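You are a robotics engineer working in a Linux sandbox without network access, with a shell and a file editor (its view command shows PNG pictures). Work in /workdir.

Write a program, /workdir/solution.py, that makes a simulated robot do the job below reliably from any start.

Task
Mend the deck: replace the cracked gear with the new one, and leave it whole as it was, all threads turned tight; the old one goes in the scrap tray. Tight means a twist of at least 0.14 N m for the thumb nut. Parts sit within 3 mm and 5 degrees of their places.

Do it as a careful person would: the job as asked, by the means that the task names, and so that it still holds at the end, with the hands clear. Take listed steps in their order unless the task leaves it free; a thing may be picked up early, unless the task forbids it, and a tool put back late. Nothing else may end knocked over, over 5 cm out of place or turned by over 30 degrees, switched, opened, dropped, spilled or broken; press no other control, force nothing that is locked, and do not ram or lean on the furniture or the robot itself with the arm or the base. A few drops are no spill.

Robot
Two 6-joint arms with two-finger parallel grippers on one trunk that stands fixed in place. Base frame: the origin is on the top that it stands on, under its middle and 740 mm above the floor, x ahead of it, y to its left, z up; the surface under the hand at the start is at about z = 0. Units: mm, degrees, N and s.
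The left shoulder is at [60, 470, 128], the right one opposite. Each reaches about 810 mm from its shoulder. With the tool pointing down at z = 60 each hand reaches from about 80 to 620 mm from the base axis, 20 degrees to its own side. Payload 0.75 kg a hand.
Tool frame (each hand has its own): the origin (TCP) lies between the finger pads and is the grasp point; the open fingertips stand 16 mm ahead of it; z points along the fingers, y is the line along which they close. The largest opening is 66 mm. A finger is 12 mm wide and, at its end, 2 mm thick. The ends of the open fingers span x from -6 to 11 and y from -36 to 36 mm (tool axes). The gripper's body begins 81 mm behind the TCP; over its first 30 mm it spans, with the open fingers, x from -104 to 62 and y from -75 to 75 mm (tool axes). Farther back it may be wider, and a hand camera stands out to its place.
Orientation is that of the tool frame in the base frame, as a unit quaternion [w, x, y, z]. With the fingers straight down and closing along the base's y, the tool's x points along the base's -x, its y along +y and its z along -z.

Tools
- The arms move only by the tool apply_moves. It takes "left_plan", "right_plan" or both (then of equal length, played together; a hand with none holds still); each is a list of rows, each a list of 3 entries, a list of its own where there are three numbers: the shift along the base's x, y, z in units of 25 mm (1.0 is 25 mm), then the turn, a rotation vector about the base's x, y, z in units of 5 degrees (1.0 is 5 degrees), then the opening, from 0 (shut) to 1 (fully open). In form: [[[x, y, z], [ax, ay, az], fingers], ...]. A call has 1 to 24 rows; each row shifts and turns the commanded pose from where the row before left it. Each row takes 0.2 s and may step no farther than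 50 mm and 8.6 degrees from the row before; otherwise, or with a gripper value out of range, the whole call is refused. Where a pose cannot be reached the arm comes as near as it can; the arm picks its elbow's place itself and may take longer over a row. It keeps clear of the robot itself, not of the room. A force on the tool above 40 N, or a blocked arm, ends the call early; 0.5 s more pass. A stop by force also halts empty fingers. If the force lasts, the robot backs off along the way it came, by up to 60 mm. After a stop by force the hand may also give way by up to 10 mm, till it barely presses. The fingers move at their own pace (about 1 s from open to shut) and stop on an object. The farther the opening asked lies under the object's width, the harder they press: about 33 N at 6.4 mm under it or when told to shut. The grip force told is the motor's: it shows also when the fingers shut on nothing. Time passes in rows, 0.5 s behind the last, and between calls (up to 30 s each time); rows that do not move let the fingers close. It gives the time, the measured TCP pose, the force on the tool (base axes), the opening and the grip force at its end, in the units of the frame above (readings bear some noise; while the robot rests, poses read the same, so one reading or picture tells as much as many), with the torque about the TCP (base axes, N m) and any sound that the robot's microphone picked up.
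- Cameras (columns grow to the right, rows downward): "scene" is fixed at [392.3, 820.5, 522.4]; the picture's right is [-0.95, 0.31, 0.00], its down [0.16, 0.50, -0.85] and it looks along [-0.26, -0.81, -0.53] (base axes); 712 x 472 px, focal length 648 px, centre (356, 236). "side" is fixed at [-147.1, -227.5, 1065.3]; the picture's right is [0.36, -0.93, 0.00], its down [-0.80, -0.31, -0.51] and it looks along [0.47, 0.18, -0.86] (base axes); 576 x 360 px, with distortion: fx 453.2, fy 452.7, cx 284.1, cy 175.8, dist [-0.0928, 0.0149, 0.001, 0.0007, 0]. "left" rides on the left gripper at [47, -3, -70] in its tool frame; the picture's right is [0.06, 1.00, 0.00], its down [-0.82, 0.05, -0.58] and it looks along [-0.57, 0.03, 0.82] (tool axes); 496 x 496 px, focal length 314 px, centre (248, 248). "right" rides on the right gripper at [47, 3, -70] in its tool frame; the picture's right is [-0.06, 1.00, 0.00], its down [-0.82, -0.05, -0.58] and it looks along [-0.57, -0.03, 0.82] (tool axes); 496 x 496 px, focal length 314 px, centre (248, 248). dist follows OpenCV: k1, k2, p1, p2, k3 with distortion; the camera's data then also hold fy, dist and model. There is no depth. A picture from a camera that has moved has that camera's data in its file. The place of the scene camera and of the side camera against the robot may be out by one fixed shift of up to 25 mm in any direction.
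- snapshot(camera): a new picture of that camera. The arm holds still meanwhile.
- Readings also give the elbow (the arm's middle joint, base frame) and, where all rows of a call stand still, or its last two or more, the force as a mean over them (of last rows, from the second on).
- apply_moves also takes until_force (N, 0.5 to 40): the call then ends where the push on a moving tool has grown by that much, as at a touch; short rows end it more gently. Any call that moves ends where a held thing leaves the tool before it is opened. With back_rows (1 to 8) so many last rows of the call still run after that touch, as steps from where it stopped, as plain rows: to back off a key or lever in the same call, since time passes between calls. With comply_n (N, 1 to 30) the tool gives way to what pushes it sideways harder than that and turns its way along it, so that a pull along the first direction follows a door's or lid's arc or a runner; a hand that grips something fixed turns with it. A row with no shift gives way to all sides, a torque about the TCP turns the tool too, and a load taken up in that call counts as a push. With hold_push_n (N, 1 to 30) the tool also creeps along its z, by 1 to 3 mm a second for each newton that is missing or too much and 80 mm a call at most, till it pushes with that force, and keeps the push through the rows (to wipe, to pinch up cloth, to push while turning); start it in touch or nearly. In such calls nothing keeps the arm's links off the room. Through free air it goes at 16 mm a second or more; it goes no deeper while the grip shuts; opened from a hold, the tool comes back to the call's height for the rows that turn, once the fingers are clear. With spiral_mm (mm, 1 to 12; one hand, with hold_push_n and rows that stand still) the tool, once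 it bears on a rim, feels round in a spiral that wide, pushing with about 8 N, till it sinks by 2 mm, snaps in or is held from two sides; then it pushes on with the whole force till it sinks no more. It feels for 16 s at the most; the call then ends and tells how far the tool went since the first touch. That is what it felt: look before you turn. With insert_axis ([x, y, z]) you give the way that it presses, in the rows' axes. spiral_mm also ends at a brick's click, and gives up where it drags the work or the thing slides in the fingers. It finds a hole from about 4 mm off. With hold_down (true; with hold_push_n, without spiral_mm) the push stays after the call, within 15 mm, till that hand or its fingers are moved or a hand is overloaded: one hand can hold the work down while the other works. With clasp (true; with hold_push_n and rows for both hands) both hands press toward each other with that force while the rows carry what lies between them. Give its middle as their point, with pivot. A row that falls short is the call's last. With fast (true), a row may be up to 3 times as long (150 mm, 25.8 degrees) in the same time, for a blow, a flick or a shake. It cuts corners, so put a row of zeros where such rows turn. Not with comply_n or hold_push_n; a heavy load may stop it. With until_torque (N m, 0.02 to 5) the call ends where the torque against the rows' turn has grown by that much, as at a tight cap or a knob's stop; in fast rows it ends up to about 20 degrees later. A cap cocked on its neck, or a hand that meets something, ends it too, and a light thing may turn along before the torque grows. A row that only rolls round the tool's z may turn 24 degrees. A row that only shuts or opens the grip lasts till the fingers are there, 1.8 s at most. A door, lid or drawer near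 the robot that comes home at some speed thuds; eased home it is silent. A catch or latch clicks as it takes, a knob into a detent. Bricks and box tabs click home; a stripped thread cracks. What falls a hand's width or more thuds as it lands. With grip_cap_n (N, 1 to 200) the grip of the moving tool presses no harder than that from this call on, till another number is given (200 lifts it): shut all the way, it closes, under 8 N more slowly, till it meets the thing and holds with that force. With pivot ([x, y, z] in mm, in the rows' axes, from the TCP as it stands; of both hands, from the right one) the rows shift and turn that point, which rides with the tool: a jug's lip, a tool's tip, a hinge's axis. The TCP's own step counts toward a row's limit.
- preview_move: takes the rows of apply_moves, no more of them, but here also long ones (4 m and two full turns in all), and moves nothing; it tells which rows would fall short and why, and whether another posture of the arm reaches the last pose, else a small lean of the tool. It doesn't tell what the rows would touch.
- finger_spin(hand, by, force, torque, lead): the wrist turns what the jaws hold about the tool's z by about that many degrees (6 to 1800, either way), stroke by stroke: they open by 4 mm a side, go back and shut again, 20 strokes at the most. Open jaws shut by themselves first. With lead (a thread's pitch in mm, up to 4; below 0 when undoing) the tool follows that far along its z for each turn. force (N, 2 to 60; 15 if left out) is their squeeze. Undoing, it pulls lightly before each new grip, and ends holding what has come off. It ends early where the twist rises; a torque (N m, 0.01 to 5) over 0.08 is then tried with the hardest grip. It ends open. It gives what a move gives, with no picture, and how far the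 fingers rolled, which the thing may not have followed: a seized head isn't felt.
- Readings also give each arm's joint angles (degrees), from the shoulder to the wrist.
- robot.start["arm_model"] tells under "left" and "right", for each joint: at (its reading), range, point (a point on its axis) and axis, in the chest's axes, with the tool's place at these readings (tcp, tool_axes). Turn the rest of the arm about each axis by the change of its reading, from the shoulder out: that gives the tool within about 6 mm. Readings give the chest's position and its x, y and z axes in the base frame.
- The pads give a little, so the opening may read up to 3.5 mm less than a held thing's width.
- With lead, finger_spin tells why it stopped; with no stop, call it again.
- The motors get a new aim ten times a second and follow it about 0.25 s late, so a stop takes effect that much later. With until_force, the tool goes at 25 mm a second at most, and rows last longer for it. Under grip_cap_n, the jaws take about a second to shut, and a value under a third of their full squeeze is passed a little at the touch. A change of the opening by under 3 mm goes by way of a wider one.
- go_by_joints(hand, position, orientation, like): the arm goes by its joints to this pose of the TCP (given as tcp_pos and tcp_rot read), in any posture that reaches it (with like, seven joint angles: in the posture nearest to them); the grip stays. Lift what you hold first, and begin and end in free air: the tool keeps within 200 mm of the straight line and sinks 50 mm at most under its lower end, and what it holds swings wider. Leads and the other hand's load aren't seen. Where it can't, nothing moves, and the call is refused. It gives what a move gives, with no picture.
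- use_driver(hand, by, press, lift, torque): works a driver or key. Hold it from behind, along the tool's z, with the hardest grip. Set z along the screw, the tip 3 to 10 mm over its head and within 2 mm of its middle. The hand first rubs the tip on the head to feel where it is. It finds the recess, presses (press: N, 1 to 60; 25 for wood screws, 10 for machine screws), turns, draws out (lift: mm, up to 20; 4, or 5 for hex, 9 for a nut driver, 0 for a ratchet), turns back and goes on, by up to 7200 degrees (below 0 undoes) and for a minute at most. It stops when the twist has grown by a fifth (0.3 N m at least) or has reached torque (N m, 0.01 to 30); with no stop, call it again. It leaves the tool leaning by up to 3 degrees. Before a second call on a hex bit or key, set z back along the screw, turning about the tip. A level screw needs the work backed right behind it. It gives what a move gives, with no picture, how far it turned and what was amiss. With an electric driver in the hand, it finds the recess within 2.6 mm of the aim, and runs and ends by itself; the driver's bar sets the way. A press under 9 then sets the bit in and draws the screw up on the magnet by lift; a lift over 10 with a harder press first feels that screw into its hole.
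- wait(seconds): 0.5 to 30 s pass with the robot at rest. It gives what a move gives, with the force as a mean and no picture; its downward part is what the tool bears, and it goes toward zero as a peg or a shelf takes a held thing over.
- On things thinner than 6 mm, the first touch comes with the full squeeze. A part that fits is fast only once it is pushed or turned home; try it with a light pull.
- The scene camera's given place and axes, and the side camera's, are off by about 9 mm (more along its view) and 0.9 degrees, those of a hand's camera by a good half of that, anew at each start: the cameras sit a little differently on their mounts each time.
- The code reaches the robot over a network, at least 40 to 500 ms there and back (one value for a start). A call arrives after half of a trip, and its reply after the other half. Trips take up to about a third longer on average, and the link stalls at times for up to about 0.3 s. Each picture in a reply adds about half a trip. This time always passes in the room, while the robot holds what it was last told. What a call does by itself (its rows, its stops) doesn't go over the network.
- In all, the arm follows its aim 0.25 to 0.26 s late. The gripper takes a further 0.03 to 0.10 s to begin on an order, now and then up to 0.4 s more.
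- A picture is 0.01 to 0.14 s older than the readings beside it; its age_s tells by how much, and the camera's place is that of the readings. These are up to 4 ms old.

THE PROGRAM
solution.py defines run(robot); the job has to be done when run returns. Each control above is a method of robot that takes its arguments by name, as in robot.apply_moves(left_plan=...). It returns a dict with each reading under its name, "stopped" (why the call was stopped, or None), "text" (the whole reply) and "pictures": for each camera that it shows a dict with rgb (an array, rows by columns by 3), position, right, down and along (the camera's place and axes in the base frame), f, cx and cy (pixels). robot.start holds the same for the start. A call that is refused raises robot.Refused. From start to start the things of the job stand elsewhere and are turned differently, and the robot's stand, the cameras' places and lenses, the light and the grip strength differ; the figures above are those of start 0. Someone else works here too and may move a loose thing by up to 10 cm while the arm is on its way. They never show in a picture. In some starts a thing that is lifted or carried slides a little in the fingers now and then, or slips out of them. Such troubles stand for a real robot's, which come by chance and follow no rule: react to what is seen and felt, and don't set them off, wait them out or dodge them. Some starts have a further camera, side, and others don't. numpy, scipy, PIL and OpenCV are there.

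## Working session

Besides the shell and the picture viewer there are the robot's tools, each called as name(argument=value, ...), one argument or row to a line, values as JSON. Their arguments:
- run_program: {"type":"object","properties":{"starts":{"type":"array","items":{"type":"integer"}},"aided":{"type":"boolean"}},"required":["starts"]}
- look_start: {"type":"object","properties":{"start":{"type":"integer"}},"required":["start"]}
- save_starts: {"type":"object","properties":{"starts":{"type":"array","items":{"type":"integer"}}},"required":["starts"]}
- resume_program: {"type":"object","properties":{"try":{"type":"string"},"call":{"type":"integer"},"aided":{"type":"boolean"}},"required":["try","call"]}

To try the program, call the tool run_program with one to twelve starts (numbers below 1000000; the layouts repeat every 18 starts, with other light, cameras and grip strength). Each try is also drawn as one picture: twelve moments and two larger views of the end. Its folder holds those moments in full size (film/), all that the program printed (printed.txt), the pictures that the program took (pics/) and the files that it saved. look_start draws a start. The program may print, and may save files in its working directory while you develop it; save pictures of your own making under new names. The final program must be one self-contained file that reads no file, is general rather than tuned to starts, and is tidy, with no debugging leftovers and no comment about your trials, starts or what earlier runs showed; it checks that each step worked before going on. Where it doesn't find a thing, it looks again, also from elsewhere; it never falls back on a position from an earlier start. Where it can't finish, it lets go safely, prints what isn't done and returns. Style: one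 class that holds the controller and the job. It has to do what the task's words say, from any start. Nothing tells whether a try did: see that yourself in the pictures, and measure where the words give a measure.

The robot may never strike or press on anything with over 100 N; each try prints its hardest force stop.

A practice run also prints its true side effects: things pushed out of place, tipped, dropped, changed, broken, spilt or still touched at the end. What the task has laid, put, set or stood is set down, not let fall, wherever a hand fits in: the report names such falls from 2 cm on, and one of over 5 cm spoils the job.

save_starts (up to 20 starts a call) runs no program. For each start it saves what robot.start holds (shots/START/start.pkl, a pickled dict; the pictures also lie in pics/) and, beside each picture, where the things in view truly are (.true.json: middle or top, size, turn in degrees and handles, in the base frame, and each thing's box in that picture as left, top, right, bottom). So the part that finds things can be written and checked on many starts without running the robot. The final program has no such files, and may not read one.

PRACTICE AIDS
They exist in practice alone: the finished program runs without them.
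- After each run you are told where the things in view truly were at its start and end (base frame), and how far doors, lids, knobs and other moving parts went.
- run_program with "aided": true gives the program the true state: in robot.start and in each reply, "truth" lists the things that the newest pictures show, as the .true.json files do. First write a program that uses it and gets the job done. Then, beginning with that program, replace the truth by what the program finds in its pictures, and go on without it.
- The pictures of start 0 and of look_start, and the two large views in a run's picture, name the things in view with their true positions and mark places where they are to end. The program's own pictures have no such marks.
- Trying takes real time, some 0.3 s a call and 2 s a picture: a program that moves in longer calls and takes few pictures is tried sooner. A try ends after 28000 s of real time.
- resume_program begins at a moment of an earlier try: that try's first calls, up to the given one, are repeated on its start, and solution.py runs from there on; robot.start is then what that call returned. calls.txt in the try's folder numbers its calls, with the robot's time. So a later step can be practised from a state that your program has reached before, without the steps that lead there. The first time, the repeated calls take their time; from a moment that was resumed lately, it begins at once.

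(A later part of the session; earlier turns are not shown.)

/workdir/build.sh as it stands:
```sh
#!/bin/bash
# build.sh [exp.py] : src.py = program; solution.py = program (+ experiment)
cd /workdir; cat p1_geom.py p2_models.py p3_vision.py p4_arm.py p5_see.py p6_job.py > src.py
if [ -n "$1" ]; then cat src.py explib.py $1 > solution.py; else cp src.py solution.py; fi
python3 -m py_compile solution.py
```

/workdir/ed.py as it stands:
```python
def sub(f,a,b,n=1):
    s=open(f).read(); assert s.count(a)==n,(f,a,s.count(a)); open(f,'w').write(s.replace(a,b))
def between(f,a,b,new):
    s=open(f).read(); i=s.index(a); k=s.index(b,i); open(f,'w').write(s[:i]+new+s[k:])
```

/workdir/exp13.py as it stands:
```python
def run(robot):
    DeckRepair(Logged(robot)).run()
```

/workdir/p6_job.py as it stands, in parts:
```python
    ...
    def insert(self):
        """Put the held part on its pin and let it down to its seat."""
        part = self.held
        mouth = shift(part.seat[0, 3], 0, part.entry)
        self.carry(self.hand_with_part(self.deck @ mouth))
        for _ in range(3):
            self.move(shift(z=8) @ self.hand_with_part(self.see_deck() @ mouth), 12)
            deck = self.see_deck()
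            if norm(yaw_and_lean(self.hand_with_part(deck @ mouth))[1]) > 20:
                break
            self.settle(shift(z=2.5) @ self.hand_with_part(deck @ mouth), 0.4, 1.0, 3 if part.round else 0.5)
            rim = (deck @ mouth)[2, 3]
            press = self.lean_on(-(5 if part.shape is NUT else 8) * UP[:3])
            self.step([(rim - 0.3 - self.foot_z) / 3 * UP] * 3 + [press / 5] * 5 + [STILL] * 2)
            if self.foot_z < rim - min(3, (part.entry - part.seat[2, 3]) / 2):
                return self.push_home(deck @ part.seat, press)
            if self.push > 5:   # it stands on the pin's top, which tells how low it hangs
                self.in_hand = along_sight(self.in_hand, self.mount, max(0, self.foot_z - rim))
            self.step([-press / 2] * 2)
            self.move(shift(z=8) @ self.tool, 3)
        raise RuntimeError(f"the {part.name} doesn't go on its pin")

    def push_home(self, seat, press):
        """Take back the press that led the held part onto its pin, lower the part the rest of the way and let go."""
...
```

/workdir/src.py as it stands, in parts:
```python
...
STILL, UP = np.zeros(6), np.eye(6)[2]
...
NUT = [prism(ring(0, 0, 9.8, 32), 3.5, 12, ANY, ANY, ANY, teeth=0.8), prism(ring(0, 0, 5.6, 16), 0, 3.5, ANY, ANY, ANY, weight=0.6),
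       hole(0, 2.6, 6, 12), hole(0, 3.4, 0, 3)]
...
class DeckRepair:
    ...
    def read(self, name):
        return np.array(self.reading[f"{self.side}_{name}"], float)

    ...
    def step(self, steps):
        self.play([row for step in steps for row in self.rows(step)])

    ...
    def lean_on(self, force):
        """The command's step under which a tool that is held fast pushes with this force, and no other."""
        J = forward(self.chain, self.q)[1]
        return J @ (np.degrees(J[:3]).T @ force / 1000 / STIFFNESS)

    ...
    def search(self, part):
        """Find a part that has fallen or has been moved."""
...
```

run_program(
  starts=[122,123],
  aided=true,
)

```text
start 122: the program ran to its end; ended at 677 s after 373 calls; force stops 0; side effects: none; picture: runs/042_start122/film.png
truly, at the start (base frame, mm): tape deck middle [245.0, 78.0, 34.0], turned -80.0 degrees; reel hub middle [257.0, 102.0, 41.0], turned -80.0 degrees; reel hub middle [264.0, 60.0, 41.0], turned -80.0 degrees; gear middle [431.0, 103.0, 8.0], turned 154.0 degrees; gear bridge middle [231.0, 76.0, 55.0], turned -80.0 degrees; thumb nut middle [222.0, 127.0, 65.0], turned -80.0 degrees; thumb nut middle [240.0, 25.0, 65.0], turned -80.0 degrees; cracked gear middle [231.0, 76.0, 41.0], turned -80.0 degrees; scrap tray top [401.0, -87.0, 4.0], turned 170.0 degrees; scrap tray middle [401.0, -87.0, 10.0], turned 170.0 degrees; top frame middle [346.0, -365.0, 13.0], turned -92.0 degrees; leaflet middle [613.0, 31.0, 133.0], turned -85.0 degrees; switch board middle [346.0, -485.0, 6.0], turned -87.0 degrees
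truly, at the end (base frame, mm): tape deck middle [235.0, 89.0, 34.0], turned -85.0 degrees; reel hub middle [249.0, 111.0, 41.0], turned -85.0 degrees; reel hub middle [253.0, 69.0, 41.0], turned -85.0 degrees; gear middle [222.0, 88.0, 41.0], turned -125.0 degrees; gear bridge middle [221.0, 88.0, 54.0], turned -85.0 degrees; thumb nut middle [217.0, 139.0, 65.0], turned 67.0 degrees; thumb nut middle [226.0, 36.0, 65.0], turned 69.0 degrees; cracked gear middle [400.0, -84.0, 12.0], turned -150.0 degrees; scrap tray top [401.0, -88.0, 4.0], turned 170.0 degrees; scrap tray middle [401.0, -88.0, 10.0], turned 170.0 degrees; switch board middle [346.0, -485.0, 6.0], turned -87.0 degrees; top frame middle [346.0, -365.0, 13.0], turned -92.0 degrees; keypad case middle [346.0, -610.0, 13.0], turned -90.0 degrees; leaflet middle [613.0, 31.0, 133.0], turned -85.0 degrees; leaflet middle [615.0, -505.0, 133.0], turned -90.0 degrees
The deck is mended.

start 123: the program ran to its end; ended at 646 s after 369 calls; force stops 0; side effects: none; picture: runs/042_start123/film.png
truly, at the start (base frame, mm): tape deck middle [163.0, 256.0, 34.0], turned -73.0 degrees; reel hub middle [172.0, 281.0, 41.0], turned -73.0 degrees; reel hub middle [185.0, 241.0, 41.0], turned -73.0 degrees; gear middle [348.0, 295.0, 8.0], turned 177.0 degrees; gear bridge middle [150.0, 252.0, 55.0], turned -73.0 degrees; thumb nut middle [134.0, 302.0, 65.0], turned -73.0 degrees; thumb nut middle [165.0, 203.0, 65.0], turned -73.0 degrees; cracked gear middle [150.0, 252.0, 41.0], turned -73.0 degrees; scrap tray top [344.0, 198.0, 4.0], turned -101.0 degrees; top frame middle [246.0, -65.0, 13.0], turned -92.0 degrees; switch board middle [246.0, -185.0, 6.0], turned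 -87.0 degrees; scrap tray middle [344.0, 198.0, 10.0], turned -101.0 degrees; leaflet middle [515.0, -205.0, 133.0], turned -90.0 degrees; leaflet middle [529.0, 350.0, 133.0], turned -90.0 degrees; keypad case middle [246.0, -310.0, 13.0], turned -90.0 degrees
truly, at the end (base frame, mm): tape deck middle [159.0, 267.0, 34.0], turned -75.0 degrees; reel hub middle [169.0, 291.0, 41.0], turned -75.0 degrees; reel hub middle [180.0, 250.0, 41.0], turned -75.0 degrees; gear middle [146.0, 264.0, 41.0], turned -82.0 degrees; gear bridge middle [146.0, 263.0, 54.0], turned -75.0 degrees; thumb nut middle [132.0, 314.0, 65.0], turned 82.0 degrees; thumb nut middle [159.0, 213.0, 65.0], turned 60.0 degrees; cracked gear middle [344.0, 199.0, 12.0], turned -148.0 degrees; scrap tray top [344.0, 198.0, 4.0], turned -101.0 degrees; scrap tray middle [344.0, 198.0, 10.0], turned -101.0 degrees; keypad case middle [246.0, -310.0, 13.0], turned -90.0 degrees; top frame middle [246.0, -65.0, 13.0], turned -92.0 degrees; switch board middle [246.0, -185.0, 6.0], turned -87.0 degrees; leaflet middle [515.0, -205.0, 133.0], turned -90.0 degrees; leaflet middle [529.0, 350.0, 133.0], turned -90.0 degrees
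The deck is mended.
```

```bash
cd /workdir && grep -n " insert \| push_home " runs/042_start123/trace.txt | cut -c1-120; n=$(grep -m1 -n " push_home " runs/042_start123/trace.txt | cut -d: -f1); sed -n "$((n-14)),$((n+2))p" runs/042_start123/trace.txt | sed 's/-> None //; s/  */ /g' | cut -c1-190; cat explib.py | head -80
```

```text
324: 202 t364 insert -> None 
378: 233 t402 insert -> None 
429: 260 t432 insert -> None 
517: 326 t553 insert -> None 


import sys,time,pickle,glob,functools,traceback; sys.path.insert(0,'/workdir')
from devlib import Logged
LOG=open('trace.txt','w')
def log(*a): print(*a,file=LOG,flush=True)
def save(j,name):
    j.reading=j.robot.wait(seconds=0.5)
    n=j.robot.count+getattr(j,'base_calls',0)
    pickle.dump({**{k:v for k,v in vars(j).items() if k!='robot'},'base_calls':n},open(f'state_{name}.pkl','wb')); log('== checkpoint',name,'call',n,'t %.0f'%j.reading['time'])
def restore(robot,run):
    now=robot.wait(seconds=0.5)
    for f in sorted(glob.glob(f'/workdir/runs/{run}*/state_*.pkl')):
        d=pickle.load(open(f,'rb')); r=d['reading']
        if 0<now['time']-r['time']<3.0 and norm(np.subtract(r['left_tcp_pos'],now['left_tcp_pos']))<3: break
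    else: raise SystemExit('no state')
    j=DeckRepair(robot); new={p.name:p for p in j.parts}; vars(j).update(d); log('restored',f)
    for p in j.parts:
        for k,v in vars(new[p.name]).items():
            if k in ('shape','tint','grip_z','width','holds','tilts') or k not in vars(p): setattr(p,k,v)
    return j
def rep(j,tag,goal=None):
    r=j.reading; log(tag,'t%.0f'%r['time'],'tool',j.tool[:3,3],'' if goal is None else gap(goal,j.tool),'F',r['left_wrist_force'],r['left_wrist_torque'],'w',r['left_gripper_width'],r['left_grasp_force'],r['stopped'] or '')
def tr(j,*names):
    log('   truth',[(t['name'],t.get('centre'),t['yaw'],t['tilt']) for t in j.robot.last_truth if t['name'] in names])
def six(T): return np.r_[T[:3,3],rotvec(T)]
def _s(x):
    if isinstance(x,np.ndarray): return str(six(x) if x.shape==(4,4) and x[2,2]>-.3 else np.r_[x[:3,3],yaw_and_lean(x)[0]] if x.shape==(4,4) else x)
    if isinstance(x,SimpleNamespace): return getattr(x,'name',None) or ('q%.2f n%d'%(x.quality,x.count) if hasattr(x,'quality') else 'ns')
    if isinstance(x,(list,tuple)): return '[%d]'%len(x)
    return '%.2f'%x if isinstance(x,float) else str(x)
def _wrap(name,extra=None):
    f=getattr(DeckRepair,name)
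    @functools.wraps(f)
    def g(j,*a,**k):
        c=j.robot.count
        try: r=f(j,*a,**k)
        except RuntimeError as e: log('%4d t%.0f'%(j.robot.count+getattr(j,'base_calls',0),j.reading['time']),name,'RAISED',e); raise
        log('%4d t%.0f'%(j.robot.count+getattr(j,'base_calls',0),j.reading['time']),name,*map(_s,a),'->',_s(r),'' if extra is None else extra(j,a,r,j.robot.count-c)); return r
    setattr(DeckRepair,name,g)
_st=lambda j:'F%s Tz%s w%s'%(j.reading[j.side+'_wrist_force'],j.reading[j.side+'_wrist_torque'][2],j.reading[j.side+'_gripper_width'])
_wrap('settle',lambda j,a,r,n:'n%d miss %s'%(n,gap(j.tool,a[0])))
_wrap('follow',lambda j,a,r,n:'to %s miss %s %s'%(_s(a[0][-1]),gap(j.tool,a[0][-1]),_st(j)))
_wrap('fit_deck',lambda j,a,r,n:gap(j.deck@shift(z=60),r.pose@shift(z=60)))
_wrap('see_held',lambda j,a,r,n:six(FLIP@j.in_hand))
_wrap('stroke',lambda j,a,r,n:str(j.tool[:3,3])+_st(j))
_wrap('spots',lambda j,a,r,n:['%.2f'%x[0] for x in r[:3]])
_wrap('step',lambda j,a,r,n:str(j.tool[:3,3])+(' foot %.2f '%j.foot_z if j.held else ' ')+_st(j))
_wrap('on_seat',lambda j,a,r,n:[(t['name'],t['centre'],t['yaw'],t['tilt']) for t in j.robot.last_truth if a[0].name.split()[-1] in t['name']])
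_wrap('set_fingers',lambda j,a,r,n:str(j.tool[:3,3])+_st(j)+' g%s'%j.reading['left_grasp_force'])
for _n in ('locate','seek_part','seek_deck','calibrate','free_place','can_reach','take_out','insert','pick_up','find_deck','release','confirm','set_down','carry'): _wrap(_n)
_truth=lambda j,p:[(t['name'],t.get('centre'),t['yaw'],t['tilt']) for t in j.robot.last_truth if t['name']=={'bridge':'gear bridge','new gear':'gear'}.get(p.name,p.name)]
_wrap('hunt',lambda j,a,r,n:'merit %.2f at %s tilt %.0f %s'%(r.merit,(r.pose@shift(z=max(x.z1 for x in a[0].shape)/2))[:3,3],tilt_of(r.pose),_truth(j,a[0])))
_wrap('easiest',lambda j,a,r,n:'cost %.1f w %.1f at %s yaw %.0f lean %s'%(r.cost,r.width,r.tool[:3,3],yaw_and_lean(r.tool)[0],rotvec(inv(hand_pose([0,0,0],yaw_and_lean(r.tool)[0]))@r.tool)))
_wrap('grip',lambda j,a,r,n:'%s %s'%(six(FLIP@j.in_hand),_st(j)))
_call=DeckRepair.call
def call(j,control,**k):
    _call(j,control,**k); r=j.reading
    x=[l for l in r['text'].split('\n') if not l.startswith(('stops so far','right','chest','left_','time','left joints','truth'))]
    if r['stopped'] or x: log('   !!',r['stopped'],x)
    return r
DeckRepair.call=call

_attempt=DeckRepair.attempt
def attempt(j,step,*a):
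    if not _attempt(j,step,*a): save(j,'fail'); return False
    j.done=getattr(j,'done',0)+1; save(j,'s%02d'%j.done); return True
DeckRepair.attempt=attempt
_recover=DeckRepair.get_clear
def get_clear(j):
    j.troubles=getattr(j,'troubles',0)+1; save(j,'t%02d'%j.troubles); _recover(j)
DeckRepair.get_clear=get_clearsed: invalid option -- '1'
Usage: sed [OPTION]... {script-only-if-no-other-script} [input-file]...

  -n, --quiet, --silent
                 suppress automatic printing of pattern space
      --debug
                 annotate program execution
  -e script, --expression=script
                 add the script to the commands to be executed
  -f script-file, --file=script-file
                 add the contents of script-file to the commands to be executed
  --follow-symlinks
                 follow symlinks when processing in place
  -i[SUFFIX], --in-place[=SUFFIX]
                 edit files in place (makes backup if SUFFIX supplied)
  -l N, --line-length=N
                 specify the desired line-wrap length for the 'l' command
  --posix
                 disable all GNU extensions.
  -E, -r, --regexp-extended
                 use extended regular expressions in the script
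                 (for portability use POSIX -E).
  -s, --separate
                 consider files as separate rather than as a single,
                 continuous long stream.
      --sandbox
                 operate in sandbox mode (disable e/r/w commands).
  -u, --unbuffered
                 load minimal amounts of data from the input files and flush
                 the output buffers more often
  -z, --null-data
                 separate lines by NUL characters
      --help     display this help and exit
      --version  output version information and exit

If no -e, --expression, -f, or --file option is given, then the first
non-option argument is taken as the sed script to interpret.  All
remaining arguments are names of input files; if no input files are
specified, then the standard input is read.

GNU sed home page: <https://www.gnu.org/software/sed/>.
General help using GNU software: <https://www.gnu.org/gethelp/>.
```

```bash
cd /workdir && cat > an80.py <<'EOF'
# insertion presses in all traces: settle line followed by a 10-row step
import re, glob, collections
rows = collections.defaultdict(list)
for f in sorted(glob.glob('runs/0[34]*_start*/trace.txt') + glob.glob('runs/02[89]*_start*/trace.txt')):
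    L = open(f).read().splitlines()
    for i, l in enumerate(L):
        if ' step [10]' in l and ' settle ' in L[i - 1]:
            m = re.search(r'\[10\].*?\[\s*([-\d.]+)\s+([-\d.]+)\s+([-\d.]+)\s*\] foot ([-\d.]+) F\[([-\d.]+), ([-\d.]+), ([-\d.]+)\].*w([\d.]+)', l)
            if not m: continue
            x, y, z, foot, fx, fy, fz, w = map(float, m.groups())
            kind = 'gear' if w < 15.5 else 'bridge' if w < 18.1 else 'nut'
            rim = 54 if kind == 'gear' else 67
            nxt = next((k for k in L[i + 1:i + 40] if ' release' in k or ' see_held' in k or 'RAISED' in k), '')
            rows[kind].append((foot - rim, fz, ((x - 60) ** 2 + (y - 470) ** 2) ** .5, ' release' in nxt, f.split('/')[1], l.split()[0]))
for kind, r in rows.items():
    r.sort(reverse=True)
    print(kind, len(r), 'failed', sum(not x[3] for x in r))
    for x in r[:max(10, sum(not x[3] for x in r) + 5)]: print('   depth %.1f push %.1f r %.0f %s %s %s' % x)
EOF
python3 an80.py
```

```text
gear 52 failed 8
   depth 3.5 push 25.6 r 396 False 034_start58 210
   depth 3.4 push 23.2 r 396 False 034_start58 234
   depth 3.3 push 22.9 r 397 False 034_start58 222
   depth -1.2 push 8.2 r 206 False 031_start49 211
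   depth -1.5 push 7.6 r 206 False 031_start49 220
   depth -2.2 push 7.1 r 493 False 029_start24 273
   depth -2.7 push 7.0 r 317 True 032_start53 246
   depth -3.0 push 2.4 r 210 True 030_start54 215
   depth -3.0 push 0.9 r 214 False 029_start36 251
   depth -3.2 push 1.6 r 206 True 032_start49 211
   depth -3.5 push 1.3 r 231 True 030_start51 192
   depth -3.6 push 2.8 r 214 True 029_start36 261
   depth -3.7 push 1.8 r 267 True 031_start46 274
bridge 48 failed 5
   depth -1.0 push 12.7 r 378 False 034_start55 308
   depth -1.3 push 7.5 r 308 False 028_start35 227
   depth -1.5 push 7.5 r 206 False 032_start49 239
   depth -1.6 push 7.8 r 211 False 028_start18 282
   depth -2.6 push 2.3 r 208 False 031_start49 263
   depth -2.8 push 2.6 r 208 True 031_start49 272
   depth -3.0 push 1.5 r 206 True 032_start49 248
   depth -3.1 push 1.6 r 256 True 030_start38 226
   depth -3.5 push 1.2 r 490 True 029_start24 389
   depth -3.6 push 1.7 r 211 True 028_start18 293
nut 89 failed 6
   depth -0.0 push 7.2 r 554 False 030_start60 384
   depth -1.1 push 2.4 r 157 False 032_start49 408
   depth -1.2 push 2.5 r 364 False 030_start39 279
   depth -1.3 push 3.9 r 253 False 031_start49 579
   depth -1.3 push 2.4 r 412 False 031_start44 428
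   depth -1.4 push 2.1 r 421 True 029_start19 377
   depth -1.5 push 0.9 r 427 False 034_start45 343
   depth -1.5 push 3.3 r 446 True 030_start39 368
   depth -1.9 push 1.5 r 314 True 031_start46 430
   depth -1.9 push 4.5 r 376 True 032_start50 561
   depth -2.1 push 3.5 r 275 True 042_start123 324
```

```bash
cd /workdir && python3 - <<'EOF'
from ed import sub
sub('p6_job.py', """            rim = (deck @ mouth)[2, 3]
            press = self.lean_on(-(5 if part.shape is NUT else 8) * UP[:3])
            self.step([(rim - 0.3 - self.foot_z) / 3 * UP] * 3 + [press / 5] * 5 + [STILL] * 2)
            if self.foot_z < rim - min(3, (part.entry - part.seat[2, 3]) / 2):
                return self.push_home(deck @ part.seat, press)
""", """            rim, depth = (deck @ mouth)[2, 3], min(3, (part.entry - part.seat[2, 3]) / 2)
            press = self.lean_on(-(5 if part.shape is NUT else 8) * UP[:3])
            self.step([(rim - 0.3 - self.foot_z) / 3 * UP] * 3 + [press / 5] * 5 + [STILL] * 2)
            if self.foot_z > rim - depth and self.push < 5:   # nothing bears it yet
                self.step([-UP, -UP, STILL, STILL])
            if self.foot_z < rim - depth:
                return self.push_home(deck @ part.seat, press)
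""")
EOF
./build.sh exp13.py
```

```text
(no output)
```

run_program(
  starts=[36,49,54,39],
  aided=true,
)

```text
start 36: the program ran to its end; ended at 885 s after 584 calls; force stops 0; side effects: none; picture: runs/043_start36/film.png
truly, at the start (base frame, mm): tape deck middle [109.0, 300.0, 34.0], turned -86.0 degrees; reel hub middle [124.0, 322.0, 41.0], turned -86.0 degrees; reel hub middle [126.0, 280.0, 41.0], turned -86.0 degrees; gear middle [361.0, 340.0, 8.0], turned 158.0 degrees; gear bridge middle [95.0, 299.0, 55.0], turned -86.0 degrees; thumb nut middle [91.0, 351.0, 65.0], turned -86.0 degrees; thumb nut middle [99.0, 247.0, 65.0], turned -86.0 degrees; cracked gear middle [95.0, 299.0, 41.0], turned -86.0 degrees; scrap tray top [144.0, 92.0, 4.0], turned 124.0 degrees; keypad case middle [246.0, -360.0, 13.0], turned -90.0 degrees; leaflet middle [515.0, -255.0, 133.0], turned -90.0 degrees; switch board middle [246.0, -235.0, 6.0], turned -87.0 degrees; leaflet middle [509.0, 228.0, 133.0], turned -90.0 degrees; top frame middle [246.0, -115.0, 13.0], turned -92.0 degrees
truly, at the end (base frame, mm): tape deck middle [106.0, 274.0, 34.0], turned -88.0 degrees; reel hub middle [121.0, 296.0, 41.0], turned -88.0 degrees; reel hub middle [123.0, 254.0, 41.0], turned -88.0 degrees; gear middle [92.0, 274.0, 41.0], turned -21.0 degrees; gear bridge middle [92.0, 274.0, 54.0], turned -89.0 degrees; thumb nut middle [90.0, 326.0, 65.0], turned -170.0 degrees; thumb nut middle [93.0, 222.0, 65.0], turned 69.0 degrees; cracked gear middle [145.0, 92.0, 12.0], turned -177.0 degrees; scrap tray top [144.0, 92.0, 4.0], turned 124.0 degrees; scrap tray middle [144.0, 92.0, 10.0], turned 124.0 degrees; keypad case middle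 [246.0, -360.0, 13.0], turned -90.0 degrees; leaflet middle [515.0, -255.0, 133.0], turned -90.0 degrees; switch board middle [246.0, -235.0, 6.0], turned -87.0 degrees; leaflet middle [509.0, 228.0, 133.0], turned -90.0 degrees; top frame middle [246.0, -115.0, 13.0], turned -92.0 degrees
Trouble: the cracked gear slipped out of the fingers.
Trouble: the bridge was lost from sight.
Trouble: the thumb nut was lost from sight.
The deck is mended.

start 49: the program ran to its end; ended at 736 s after 423 calls; force stops 0; side effects: none; picture: runs/043_start49/film.png
truly, at the start (base frame, mm): tape deck middle [146.0, 268.0, 34.0], turned -92.0 degrees; reel hub middle [162.0, 289.0, 41.0], turned -92.0 degrees; reel hub middle [161.0, 246.0, 41.0], turned -92.0 degrees; gear middle [292.0, 300.0, 8.0], turned 101.0 degrees; gear bridge middle [132.0, 268.0, 55.0], turned -92.0 degrees; thumb nut middle [133.0, 320.0, 65.0], turned -92.0 degrees; thumb nut middle [130.0, 216.0, 65.0], turned -92.0 degrees; cracked gear middle [132.0, 268.0, 41.0], turned -92.0 degrees; scrap tray top [130.0, 45.0, 4.0], turned -79.0 degrees; leaflet middle [465.0, -255.0, 133.0], turned -90.0 degrees; keypad case middle [196.0, -360.0, 13.0], turned -90.0 degrees; leaflet middle [463.0, 253.0, 133.0], turned -91.0 degrees; switch board middle [196.0, -235.0, 6.0], turned -87.0 degrees; top frame middle [196.0, -115.0, 13.0], turned -92.0 degrees
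truly, at the end (base frame, mm): tape deck middle [142.0, 275.0, 34.0], turned -93.0 degrees; reel hub middle [159.0, 295.0, 41.0], turned -93.0 degrees; reel hub middle [157.0, 253.0, 41.0], turned -93.0 degrees; gear middle [128.0, 275.0, 41.0], turned -170.0 degrees; gear bridge middle [128.0, 275.0, 54.0], turned -93.0 degrees; thumb nut middle [130.0, 328.0, 65.0], turned -138.0 degrees; thumb nut middle [126.0, 224.0, 65.0], turned 61.0 degrees; cracked gear middle [130.0, 44.0, 12.0], turned -171.0 degrees; scrap tray top [130.0, 45.0, 4.0], turned -79.0 degrees; leaflet middle [465.0, -255.0, 133.0], turned -90.0 degrees; scrap tray middle [130.0, 45.0, 10.0], turned -79.0 degrees; keypad case middle [196.0, -360.0, 13.0], turned -90.0 degrees; leaflet middle [463.0, 253.0, 133.0], turned -91.0 degrees; switch board middle [196.0, -235.0, 6.0], turned -87.0 degrees; top frame middle [196.0, -115.0, 13.0], turned -92.0 degrees
Trouble: the new gear doesn't go on its pin.
The deck is mended.

start 54: the program ran to its end; ended at 850 s after 431 calls; force stops 0; side effects: none; picture: runs/043_start54/film.png
truly, at the start (base frame, mm): tape deck middle [109.0, 300.0, 34.0], turned -86.0 degrees; reel hub middle [124.0, 322.0, 41.0], turned -86.0 degrees; reel hub middle [126.0, 280.0, 41.0], turned -86.0 degrees; gear middle [361.0, 340.0, 8.0], turned 158.0 degrees; gear bridge middle [95.0, 299.0, 55.0], turned -86.0 degrees; thumb nut middle [91.0, 351.0, 65.0], turned -86.0 degrees; thumb nut middle [99.0, 247.0, 65.0], turned -86.0 degrees; cracked gear middle [95.0, 299.0, 41.0], turned -86.0 degrees; scrap tray top [144.0, 92.0, 4.0], turned 124.0 degrees; keypad case middle [246.0, -360.0, 13.0], turned -90.0 degrees; leaflet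 middle [515.0, -255.0, 133.0], turned -90.0 degrees; switch board middle [246.0, -235.0, 6.0], turned -87.0 degrees; leaflet middle [509.0, 228.0, 133.0], turned -90.0 degrees; top frame middle [246.0, -115.0, 13.0], turned -92.0 degrees; scrap tray middle [144.0, 92.0, 10.0], turned 124.0 degrees
truly, at the end (base frame, mm): tape deck middle [116.0, 274.0, 34.0], turned -89.0 degrees; reel hub middle [132.0, 295.0, 41.0], turned -89.0 degrees; reel hub middle [132.0, 253.0, 41.0], turned -89.0 degrees; gear middle [102.0, 274.0, 41.0], turned -21.0 degrees; gear bridge middle [102.0, 273.0, 54.0], turned -89.0 degrees; thumb nut middle [101.0, 326.0, 65.0], turned -145.0 degrees; thumb nut middle [103.0, 222.0, 65.0], turned 62.0 degrees; cracked gear middle [143.0, 94.0, 12.0], turned -167.0 degrees; scrap tray top [144.0, 92.0, 4.0], turned 124.0 degrees; scrap tray middle [144.0, 92.0, 10.0], turned 124.0 degrees; keypad case middle [246.0, -360.0, 13.0], turned -90.0 degrees; leaflet middle [515.0, -255.0, 133.0], turned -90.0 degrees; switch board middle [246.0, -235.0, 6.0], turned -87.0 degrees; leaflet middle [509.0, 228.0, 133.0], turned -90.0 degrees; top frame middle [246.0, -115.0, 13.0], turned -92.0 degrees
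The deck is mended.

start 39: the program ran to its end; ended at 768 s after 442 calls; force stops 0; side effects: none; picture: runs/043_start39/film.png
truly, at the start (base frame, mm): tape deck middle [198.0, 75.0, 34.0], turned -108.0 degrees; reel hub middle [220.0, 90.0, 41.0], turned -108.0 degrees; reel hub middle [206.0, 50.0, 41.0], turned -108.0 degrees; gear middle [403.0, 110.0, 8.0], turned 114.0 degrees; gear bridge middle [185.0, 80.0, 55.0], turned -108.0 degrees; thumb nut middle [201.0, 129.0, 65.0], turned -108.0 degrees; thumb nut middle [168.0, 30.0, 65.0], turned -108.0 degrees; cracked gear middle [185.0, 80.0, 41.0], turned -108.0 degrees; scrap tray top [392.0, -32.0, 4.0], turned 3.0 degrees; scrap tray middle [392.0, -32.0, 10.0], turned 3.0 degrees; leaflet middle [602.0, 61.0, 133.0], turned -98.0 degrees; top frame middle [346.0, -265.0, 13.0], turned -92.0 degrees; switch board middle [346.0, -385.0, 6.0], turned -87.0 degrees
truly, at the end (base frame, mm): tape deck middle [192.0, 94.0, 34.0], turned -110.0 degrees; reel hub middle [214.0, 108.0, 41.0], turned -111.0 degrees; reel hub middle [199.0, 69.0, 41.0], turned -111.0 degrees; gear middle [179.0, 99.0, 41.0], turned 119.0 degrees; gear bridge middle [179.0, 100.0, 54.0], turned -111.0 degrees; thumb nut middle [197.0, 148.0, 65.0], turned 33.0 degrees; thumb nut middle [161.0, 50.0, 65.0], turned 45.0 degrees; cracked gear middle [389.0, -29.0, 12.0], turned -162.0 degrees; scrap tray top [393.0, -33.0, 4.0], turned 3.0 degrees; scrap tray middle [393.0, -33.0, 10.0], turned 3.0 degrees; keypad case middle [346.0, -510.0, 13.0], turned -90.0 degrees; switch board middle [346.0, -385.0, 6.0], turned -87.0 degrees; top frame middle [346.0, -265.0, 13.0], turned -92.0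 degrees; leaflet middle [615.0, -405.0, 133.0], turned -90.0 degrees; leaflet middle [602.0, 61.0, 133.0], turned -98.0 degrees
Trouble: the bridge slipped out of the fingers.
The deck is mended.
```

```bash
cd /workdir; n=$(grep -n "insert RAISED" runs/043_start49/trace.txt | head -1 | cut -d: -f1); sed -n "$((n-62)),$((n))p" runs/043_start49/trace.txt | sed 's/-> None //; s/  */ /g' | cut -c1-165
```

```text
 168 t317 easiest new gear [4320] -> ns cost 1.8 w 13.7 at [287.01 301.03 21.73] yaw -90 lean [0. 0. 0.]
 169 t319 step [2] [287.43 302.63 114.58] F[1.1, -0.3, 1.0] Tz-0.01 w27.4
 169 t319 follow [1] to [287.01 301.03 112. -89.55] miss [-0.42 -1.61 -2.58 0.2 0.37 -0.26] F[1.1, -0.3, 1.0] Tz-0.01 w27.4
 170 t320 step [4] [287.06 301.8 61.96] F[0.7, -0.6, 1.6] Tz-0.03 w27.4
 170 t320 follow [3] to [287.01 301.03 61.73 -89.55] miss [-0.05 -0.77 -0.23 0.04 0.13 -0.08] F[0.7, -0.6, 1.6] Tz-0.03 w27.4
 171 t320 locate ns new gear [287. 303.03 0.23 0. 0. 0.45] -> [286.55 303.19 -0.12 0.01 0.01 -2.67] 
 172 t321 step [3] [286.64 301.7 28.62] F[0.4, 0.6, 1.9] Tz0.01 w27.4
 172 t321 follow [2] to [286.46 301.18 29.37 -92.67] miss [-0.19 -0.52 0.76 -0.16 0.05 -0.21] F[0.4, 0.6, 1.9] Tz0.01 w27.4
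 173 t321 locate ns new gear [286.55 303.19 -0.12 0.01 0.01 -2.67] -> [286.46 302.88 -0.57 0.05 0.01 -2.86] 
 174 t323 step [5] [285.46 301.01 25.19] F[0.3, -0.3, 0.6] Tz0.01 w27.4
 174 t323 settle [286.37 300.87 24.93 -92.86] 1.00 1.50 1.50 n1 miss [ 0.91 -0.15 -0.26 0.12 -0.07 0.61]
 175 t324 step [3] [285.72 300.87 21.83] F[0.2, -0.1, 0.8] Tz-0.06 w27.4
 176 t326 set_fingers 0 [285.41 300.9 21.31]F[0.1, 0.1, 3.0] Tz-0.01 w13.9 g32.7
 176 t326 grip new gear [286.46 302.88 -0.57 0.05 0.01 -2.86] [286.37 300.87 20.93 -92.86] 13.70 [ -2.05 0.01 -21.88 0.2 0.07 -0. ] F[0.1, 0.1, 3.0] Tz-0.01 w13.9
 177 t327 step [4] [285.69 300.9 34.72] foot 12.85 F[1.2, -1.2, -1.7] Tz0.01 w13.9
 177 t327 follow [3] to [285.41 300.9 36.31 -93.62] miss [-0.28 0.01 1.59 0.01 0.04 -0.09] F[1.2, -1.2, -1.7] Tz0.01 w13.9
 177 t327 pick_up new gear 
 178 t331 step [17] [129.38 272.74 121.2 ] foot 99.32 F[0.4, -1.7, 0.4] Tz0.01 w13.9
 178 t331 follow [16] to [128.68 272.49 116.89 -1.22] miss [-0.7 -0.25 -4.31 0.14 0.14 0.05] F[0.4, -1.7, 0.4] Tz0.01 w13.9
 178 t331 carry [128.68 272.49 75.88 -1.22] 
 179 t331 see_held ns -> True [ -2.19 0.05 -22.15 0.16 0.02 -0.01]
 179 t331 fit_deck ns -> q0.97 n151 [ 0.32 -0.35 0.36 -0.02 0.05 -0.07]
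 180 t333 step [5] [128.84 271.59 84.35] foot 62.20 F[0.1, 0.1, 0.4] Tz-0.02 w13.9
 180 t333 follow [4] to [129.14 272.08 84.52 -1.28] miss [ 0.3 0.49 0.16 -0.18 0.01 -0.47] F[0.1, 0.1, 0.4] Tz-0.02 w13.9
 181 t333 see_held ns -> True [ -2.42 0.01 -22.22 0.08 0.98 -0.01]
 181 t333 fit_deck ns -> q0.99 n100 [-0.05 0.56 0.43 -0.09 0.04 0.08]
 182 t335 step [5] [128.97 272.65 79.81] foot 57.58 F[0.1, 0.4, 1.1] Tz0.04 w13.9
 182 t335 settle [128.91 272.61 79.18 -1.2 ] 0.40 1.00 3 n1 miss [-0.06 -0.03 -0.63 0.07 -0.49 -0.04]
 183 t338 step [10] [128.78 273.49 74.33] foot 52.10 F[1.5, -3.4, 10.1] Tz0.01 w13.9
 184 t339 step [2] [128.96 273.53 74.32] foot 52.08 F[1.0, -2.0, 0.5] Tz-0.02 w13.9
 185 t340 step [4] [129.12 272.85 84.13] foot 61.90 F[0.4, -0.7, -2.5] Tz-0.04 w13.9
 185 t340 follow [3] to [128.96 273.53 82.32 -1.19] miss [-0.16 0.68 -1.81 0.07 0.03 0.13] F[0.4, -0.7, -2.5] Tz-0.04 w13.9
 186 t340 see_held ns -> True [ -2.48 -0. -22.2 0. 1.26 -0.01]
 186 t340 fit_deck ns -> q0.94 n93 [ 0.1 0.08 0.7 -0.09 0.01 0.03]
 187 t341 step [2] [130.4 272.48 86.26] foot 64.00 F[1.3, -2.3, -1.0] Tz0.06 w13.9
 187 t341 follow [1] to [128.94 272.59 84.95 -1.17] miss [-1.46 0.11 -1.31 0.23 0.22 0.39] F[1.3, -2.3, -1.0] Tz0.06 w13.9
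 188 t341 see_held ns -> True [ -2.51 0.03 -22.22 0.03 1.35 -0.01]
 188 t341 fit_deck ns -> q0.87 n77 [-0.11 0.08 0.41 -0.1 0.03 -0.1 ]
 189 t343 step [5] [130.1 270.91 85.06] foot 62.76 F[-0.9, -0.6, 1.4] Tz-0.03 w13.9
 190 t345 step [5] [128.13 272.42 80.3 ] foot 58.02 F[0.6, 0.0, 1.6] Tz-0.05 w13.9
 191 t346 step [5] [128.13 272.44 79.28] foot 57.00 F[-0.5, -0.2, 0.5] Tz0.0 w13.9
 192 t348 step [5] [128.57 272.34 78.78] foot 56.51 F[-0.6, -0.3, 1.6] Tz0.02 w13.9
 192 t348 settle [128.81 272.55 79.18 -1.27] 0.40 1.00 3 n4 miss [ 0.23 0.22 0.4 0.11 0.05 -0.13]
 193 t351 step [10] [128.26 273.08 74.13] foot 51.86 F[1.4, -3.3, 7.3] Tz0.0 w13.9
 194 t352 step [2] [128.4 273.07 74.14] foot 51.87 F[0.3, 0.1, 0.0] Tz0.03 w13.9
 195 t353 step [4] [128.52 272.76 81.09] foot 58.82 F[0.2, 0.6, -1.8] Tz-0.03 w13.9
 195 t353 follow [3] to [128.4 273.07 82.14 -1.3 ] miss [-0.13 0.32 1.05 -0.44 -0.11 -0.2 ] F[0.2, 0.6, -1.8] Tz-0.03 w13.9
 196 t353 see_held ns -> True [ -2.33 0.02 -22.03 0.02 0.79 -0.01]
 196 t353 fit_deck ns -> q0.90 n79 [ 0.34 0.25 0.51 -0.1 0. 0.12]
 197 t354 step [2] [128.29 271.71 86.05] foot 63.99 F[0.0, 0.0, -1.6] Tz-0.01 w13.9
 197 t354 follow [1] to [129.16 272.7 84.57 -1.16] miss [ 0.86 0.99 -1.48 0.49 -0.13 -0.16] F[0.0, 0.0, -1.6] Tz-0.01 w13.9
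 198 t354 see_held ns -> True [ -2.42 0.01 -22.02 0. 1.19 -0.01]
 198 t354 fit_deck ns -> q0.94 n98 [-0.17 -0.11 0.53 -0.1 0.01 -0.02]
 199 t356 step [5] [130.58 267.88 86.84] foot 64.78 F[0.6, -0.1, 0.9] Tz-0.01 w13.9
 200 t358 step [5] [129.1 272.76 80.81] foot 58.74 F[0.1, 0.5, 1.7] Tz0.03 w13.9
 201 t359 step [5] [129.07 272.41 80.28] foot 58.21 F[-1.1, 0.1, 1.4] Tz0.01 w13.9
 202 t361 step [5] [128.82 272.53 79.17] foot 57.10 F[0.8, -0.2, 1.8] Tz0.05 w13.9
 202 t361 settle [128.91 272.5 79.09 -1.18] 0.40 1.00 3 n4 miss [ 0.09 -0.03 -0.07 0.17 0.12 0.01]
 203 t364 step [10] [128.81 273.06 73.79] foot 51.73 F[1.2, -3.4, 10.5] Tz0.01 w13.9
 204 t365 step [2] [129.01 272.75 72.68] foot 50.61 F[1.5, -4.9, -2.6] Tz0.01 w13.9
 205 t366 step [4] [127.61 275.98 79.29] foot 57.24 F[0.9, -0.3, -2.5] Tz-0.02 w13.9
 205 t366 follow [3] to [129.01 272.75 80.68 -1.28] miss [ 1.4 -3.23 1.38 -0.41 -0.12 -0.15] F[0.9, -0.3, -2.5] Tz-0.02 w13.9
 205 t366 insert RAISED the new gear doesn't go on its pin
```

```bash
cd /workdir && cat > solution.py <<'EOF'
def run(robot):
    r = robot.start
    print(r["left_tcp_pos"], r["left_wrist_force"])
    for k in range(3):
        r = robot.apply_moves(left_plan=[[[0, 0, -0.04], [0, 0, 0], 0]] * 2 + [[[0, 0, 0], [0, 0, 0], 0]] * 2)
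        print(r["left_tcp_pos"], r["left_wrist_force"], r["stopped"])
EOF
sed -n 181,184p runs/043_start49/calls.txt
```

```text
181 333.2 s snapshot
182 335.0 s apply_moves
183 337.6 s apply_moves
184 338.6 s apply_moves
```

resume_program(
  try="043_start49",
  call=183,
)

```text
start 49: the program ran to its end; ended at 342 s after 3 calls; force stops 0; side effects: td gear is still touched; picture: runs/044_start49/film.png
truly, at the start (base frame, mm): tape deck middle [146.0, 268.0, 34.0], turned -92.0 degrees; reel hub middle [162.0, 289.0, 41.0], turned -92.0 degrees; reel hub middle [161.0, 246.0, 41.0], turned -92.0 degrees; gear middle [292.0, 300.0, 8.0], turned 101.0 degrees; gear bridge middle [132.0, 268.0, 55.0], turned -92.0 degrees; thumb nut middle [133.0, 320.0, 65.0], turned -92.0 degrees; thumb nut middle [130.0, 216.0, 65.0], turned -92.0 degrees; cracked gear middle [132.0, 268.0, 41.0], turned -92.0 degrees; scrap tray top [130.0, 45.0, 4.0], turned -79.0 degrees; leaflet middle [465.0, -255.0, 133.0], turned -90.0 degrees; keypad case middle [196.0, -360.0, 13.0], turned -90.0 degrees; leaflet middle [463.0, 253.0, 133.0], turned -91.0 degrees; switch board middle [196.0, -235.0, 6.0], turned -87.0 degrees; top frame middle [196.0, -115.0, 13.0], turned -92.0 degrees
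truly, at the end (base frame, mm): tape deck middle [145.0, 270.0, 34.0], turned -92.0 degrees; reel hub middle [162.0, 290.0, 41.0], turned -92.0 degrees; reel hub middle [160.0, 248.0, 41.0], turned -92.0 degrees; gear middle [131.0, 271.0, 54.0], turned -166.0 degrees; gear bridge middle [255.0, 120.0, 5.0], turned -61.0 degrees; thumb nut middle [101.0, 325.0, 36.0], turned -87.0 degrees; thumb nut middle [98.0, 218.0, 36.0], turned 93.0 degrees; cracked gear middle [130.0, 44.0, 12.0], turned -171.0 degrees; scrap tray top [130.0, 45.0, 4.0], turned -79.0 degrees; scrap tray middle [130.0, 45.0, 10.0], turned -79.0 degrees; leaflet middle [465.0, -255.0, 133.0], turned -90.0 degrees; keypad case middle [196.0, -360.0, 13.0], turned -90.0 degrees; leaflet middle [463.0, 253.0, 133.0], turned -91.0 degrees; switch board middle [196.0, -235.0, 6.0], turned -87.0 degrees; top frame middle [196.0, -115.0, 13.0], turned -92.0 degrees
[125.5, 265.6, 74.2] [1.5, -3.8, 10.7]
[126.0, 265.1, 73.4] [2.3, -2.5, 10.6] None
[126.1, 265.1, 70.2] [1.7, -5.2, 3.5] None
[126.4, 264.8, 67.2] [1.3, -3.0, 2.4] None
```

```bash
cd /workdir && python3 - <<'EOF'
from ed import sub
sub('p6_job.py', """            if self.foot_z > rim - depth and self.push < 5:   # nothing bears it yet
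                self.step([-UP, -UP, STILL, STILL])
""", """            for _ in range(2):   # press on while nothing bears it, or while it sticks on the pin's tapered end
                if self.foot_z > rim - depth and self.push < (15 if self.foot_z < rim - 1 else 5):
                    self.step([-UP, -UP, STILL, STILL])
""")
EOF
./build.sh exp13.py
```

```text
(no output)
```

run_program(
  starts=[49,31,51,18],
  aided=true,
)

```text
start 49: the program ran to its end; ended at 661 s after 367 calls; force stops 0; side effects: none; picture: runs/045_start49/film.png
truly, at the start (base frame, mm): tape deck middle [146.0, 268.0, 34.0], turned -92.0 degrees; reel hub middle [162.0, 289.0, 41.0], turned -92.0 degrees; reel hub middle [161.0, 246.0, 41.0], turned -92.0 degrees; gear middle [292.0, 300.0, 8.0], turned 101.0 degrees; gear bridge middle [132.0, 268.0, 55.0], turned -92.0 degrees; thumb nut middle [133.0, 320.0, 65.0], turned -92.0 degrees; thumb nut middle [130.0, 216.0, 65.0], turned -92.0 degrees; cracked gear middle [132.0, 268.0, 41.0], turned -92.0 degrees; scrap tray top [130.0, 45.0, 4.0], turned -79.0 degrees; leaflet middle [465.0, -255.0, 133.0], turned -90.0 degrees; keypad case middle [196.0, -360.0, 13.0], turned -90.0 degrees; leaflet middle [463.0, 253.0, 133.0], turned -91.0 degrees; switch board middle [196.0, -235.0, 6.0], turned -87.0 degrees; top frame middle [196.0, -115.0, 13.0], turned -92.0 degrees
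truly, at the end (base frame, mm): tape deck middle [140.0, 281.0, 34.0], turned -94.0 degrees; reel hub middle [157.0, 301.0, 41.0], turned -94.0 degrees; reel hub middle [155.0, 259.0, 41.0], turned -94.0 degrees; gear middle [126.0, 282.0, 41.0], turned -168.0 degrees; gear bridge middle [126.0, 281.0, 54.0], turned -94.0 degrees; thumb nut middle [130.0, 334.0, 65.0], turned 45.0 degrees; thumb nut middle [122.0, 230.0, 65.0], turned 60.0 degrees; cracked gear middle [130.0, 44.0, 12.0], turned -172.0 degrees; scrap tray top [130.0, 45.0, 4.0], turned -79.0 degrees; leaflet middle [465.0, -255.0, 133.0], turned -90.0 degrees; scrap tray middle [130.0, 45.0, 10.0], turned -79.0 degrees; keypad case middle [196.0, -360.0, 13.0], turned -90.0 degrees; leaflet middle [463.0, 253.0, 133.0], turned -91.0 degrees; switch board middle [196.0, -235.0, 6.0], turned -87.0 degrees; top frame middle [196.0, -115.0, 13.0], turned -92.0 degrees
The deck is mended.

start 31: the program ran to its end; ended at 669 s after 397 calls; force stops 0; side effects: none; picture: runs/045_start31/film.png
truly, at the start (base frame, mm): tape deck middle [146.0, 268.0, 34.0], turned -92.0 degrees; reel hub middle [162.0, 289.0, 41.0], turned -92.0 degrees; reel hub middle [161.0, 246.0, 41.0], turned -92.0 degrees; gear middle [292.0, 300.0, 8.0], turned 101.0 degrees; gear bridge middle [132.0, 268.0, 55.0], turned -92.0 degrees; thumb nut middle [133.0, 320.0, 65.0], turned -92.0 degrees; thumb nut middle [130.0, 216.0, 65.0], turned -92.0 degrees; cracked gear middle [132.0, 268.0, 41.0], turned -92.0 degrees; scrap tray top [130.0, 45.0, 4.0], turned -79.0 degrees; leaflet middle [465.0, -255.0, 133.0], turned -90.0 degrees; leaflet middle [463.0, 253.0, 133.0], turned -91.0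 degrees; keypad case middle [196.0, -360.0, 13.0], turned -90.0 degrees; switch board middle [196.0, -235.0, 6.0], turned -87.0 degrees; top frame middle [196.0, -115.0, 13.0], turned -92.0 degrees
truly, at the end (base frame, mm): tape deck middle [138.0, 282.0, 34.0], turned -98.0 degrees; reel hub middle [156.0, 301.0, 41.0], turned -98.0 degrees; reel hub middle [151.0, 259.0, 41.0], turned -98.0 degrees; gear middle [124.0, 284.0, 41.0], turned -177.0 degrees; gear bridge middle [124.0, 284.0, 54.0], turned -98.0 degrees; thumb nut middle [131.0, 336.0, 65.0], turned 32.0 degrees; thumb nut middle [117.0, 233.0, 65.0], turned 55.0 degrees; cracked gear middle [128.0, 44.0, 12.0], turned -173.0 degrees; scrap tray top [130.0, 45.0, 4.0], turned -79.0 degrees; leaflet middle [465.0, -255.0, 133.0], turned -90.0 degrees; scrap tray middle [130.0, 45.0, 10.0], turned -79.0 degrees; keypad case middle [196.0, -360.0, 13.0], turned -90.0 degrees; leaflet middle [463.0, 253.0, 133.0], turned -91.0 degrees; switch board middle [196.0, -235.0, 6.0], turned -87.0 degrees; top frame middle [196.0, -115.0, 13.0], turned -92.0 degrees
The deck is mended.

start 51: the program ran to its end; ended at 716 s after 355 calls; force stops 0; side effects: none; picture: runs/045_start51/film.png
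truly, at the start (base frame, mm): tape deck middle [163.0, 256.0, 34.0], turned -73.0 degrees; reel hub middle [172.0, 281.0, 41.0], turned -73.0 degrees; reel hub middle [185.0, 241.0, 41.0], turned -73.0 degrees; gear middle [348.0, 295.0, 8.0], turned 177.0 degrees; gear bridge middle [150.0, 252.0, 55.0], turned -73.0 degrees; thumb nut middle [134.0, 302.0, 65.0], turned -73.0 degrees; thumb nut middle [165.0, 202.0, 65.0], turned -73.0 degrees; cracked gear middle [150.0, 252.0, 41.0], turned -73.0 degrees; scrap tray top [344.0, 198.0, 4.0], turned -101.0 degrees; leaflet middle [529.0, 349.0, 133.0], turned -90.0 degrees; keypad case middle [246.0, -310.0, 13.0], turned -90.0 degrees; leaflet middle [515.0, -205.0, 133.0], turned -90.0 degrees; scrap tray middle [344.0, 198.0, 10.0], turned -101.0 degrees; switch board middle [246.0, -185.0, 6.0], turned -87.0 degrees
truly, at the end (base frame, mm): tape deck middle [155.0, 266.0, 34.0], turned -76.0 degrees; reel hub middle [165.0, 290.0, 41.0], turned -76.0 degrees; reel hub middle [175.0, 249.0, 41.0], turned -76.0 degrees; gear middle [141.0, 262.0, 41.0], turned -100.0 degrees; gear bridge middle [141.0, 262.0, 54.0], turned -76.0 degrees; thumb nut middle [129.0, 313.0, 65.0], turned 61.0 degrees; thumb nut middle [153.0, 212.0, 65.0], turned 79.0 degrees; cracked gear middle [344.0, 199.0, 12.0], turned -149.0 degrees; scrap tray top [344.0, 198.0, 4.0], turned -101.0 degrees; scrap tray middle [344.0, 198.0, 10.0], turned -101.0 degrees; keypad case middle [246.0, -310.0, 13.0], turned -90.0 degrees; leaflet middle [515.0, -205.0, 133.0], turned -90.0 degrees; top frame middle [246.0, -65.0, 13.0], turned -92.0 degrees; switch board middle [246.0, -185.0, 6.0], turned -87.0 degrees; leaflet middle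 [529.0, 349.0, 133.0], turned -90.0 degrees
The deck is mended.

start 18: the program ran to its end; ended at 794 s after 460 calls; force stops 0; side effects: none; picture: runs/045_start18/film.png
truly, at the start (base frame, mm): tape deck middle [109.0, 300.0, 34.0], turned -86.0 degrees; reel hub middle [124.0, 322.0, 41.0], turned -86.0 degrees; reel hub middle [126.0, 280.0, 41.0], turned -86.0 degrees; gear middle [361.0, 340.0, 8.0], turned 158.0 degrees; gear bridge middle [95.0, 299.0, 55.0], turned -86.0 degrees; thumb nut middle [91.0, 351.0, 65.0], turned -86.0 degrees; thumb nut middle [99.0, 247.0, 65.0], turned -86.0 degrees; cracked gear middle [95.0, 299.0, 41.0], turned -86.0 degrees; scrap tray top [144.0, 92.0, 4.0], turned 124.0 degrees; leaflet middle [515.0, -255.0, 133.0], turned -90.0 degrees; keypad case middle [246.0, -360.0, 13.0], turned -90.0 degrees; leaflet middle [509.0, 228.0, 133.0], turned -90.0 degrees; switch board middle [246.0, -235.0, 6.0], turned -87.0 degrees; scrap tray middle [144.0, 92.0, 10.0], turned 124.0 degrees
truly, at the end (base frame, mm): tape deck middle [118.0, 276.0, 34.0], turned -87.0 degrees; reel hub middle [133.0, 298.0, 41.0], turned -87.0 degrees; reel hub middle [136.0, 256.0, 41.0], turned -87.0 degrees; gear middle [105.0, 276.0, 41.0], turned -20.0 degrees; gear bridge middle [104.0, 275.0, 54.0], turned -87.0 degrees; thumb nut middle [102.0, 327.0, 65.0], turned -149.0 degrees; thumb nut middle [107.0, 223.0, 65.0], turned 69.0 degrees; cracked gear middle [142.0, 91.0, 12.0], turned -167.0 degrees; scrap tray top [144.0, 92.0, 4.0], turned 124.0 degrees; scrap tray middle [144.0, 92.0, 10.0], turned 124.0 degrees; leaflet middle [515.0, -255.0, 133.0], turned -90.0 degrees; keypad case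 middle [246.0, -360.0, 13.0], turned -90.0 degrees; switch board middle [246.0, -235.0, 6.0], turned -87.0 degrees; leaflet middle [509.0, 228.0, 133.0], turned -90.0 degrees; top frame middle [246.0, -115.0, 13.0], turned -92.0 degrees
Trouble: the bridge slipped out of the fingers.
The deck is mended.
```

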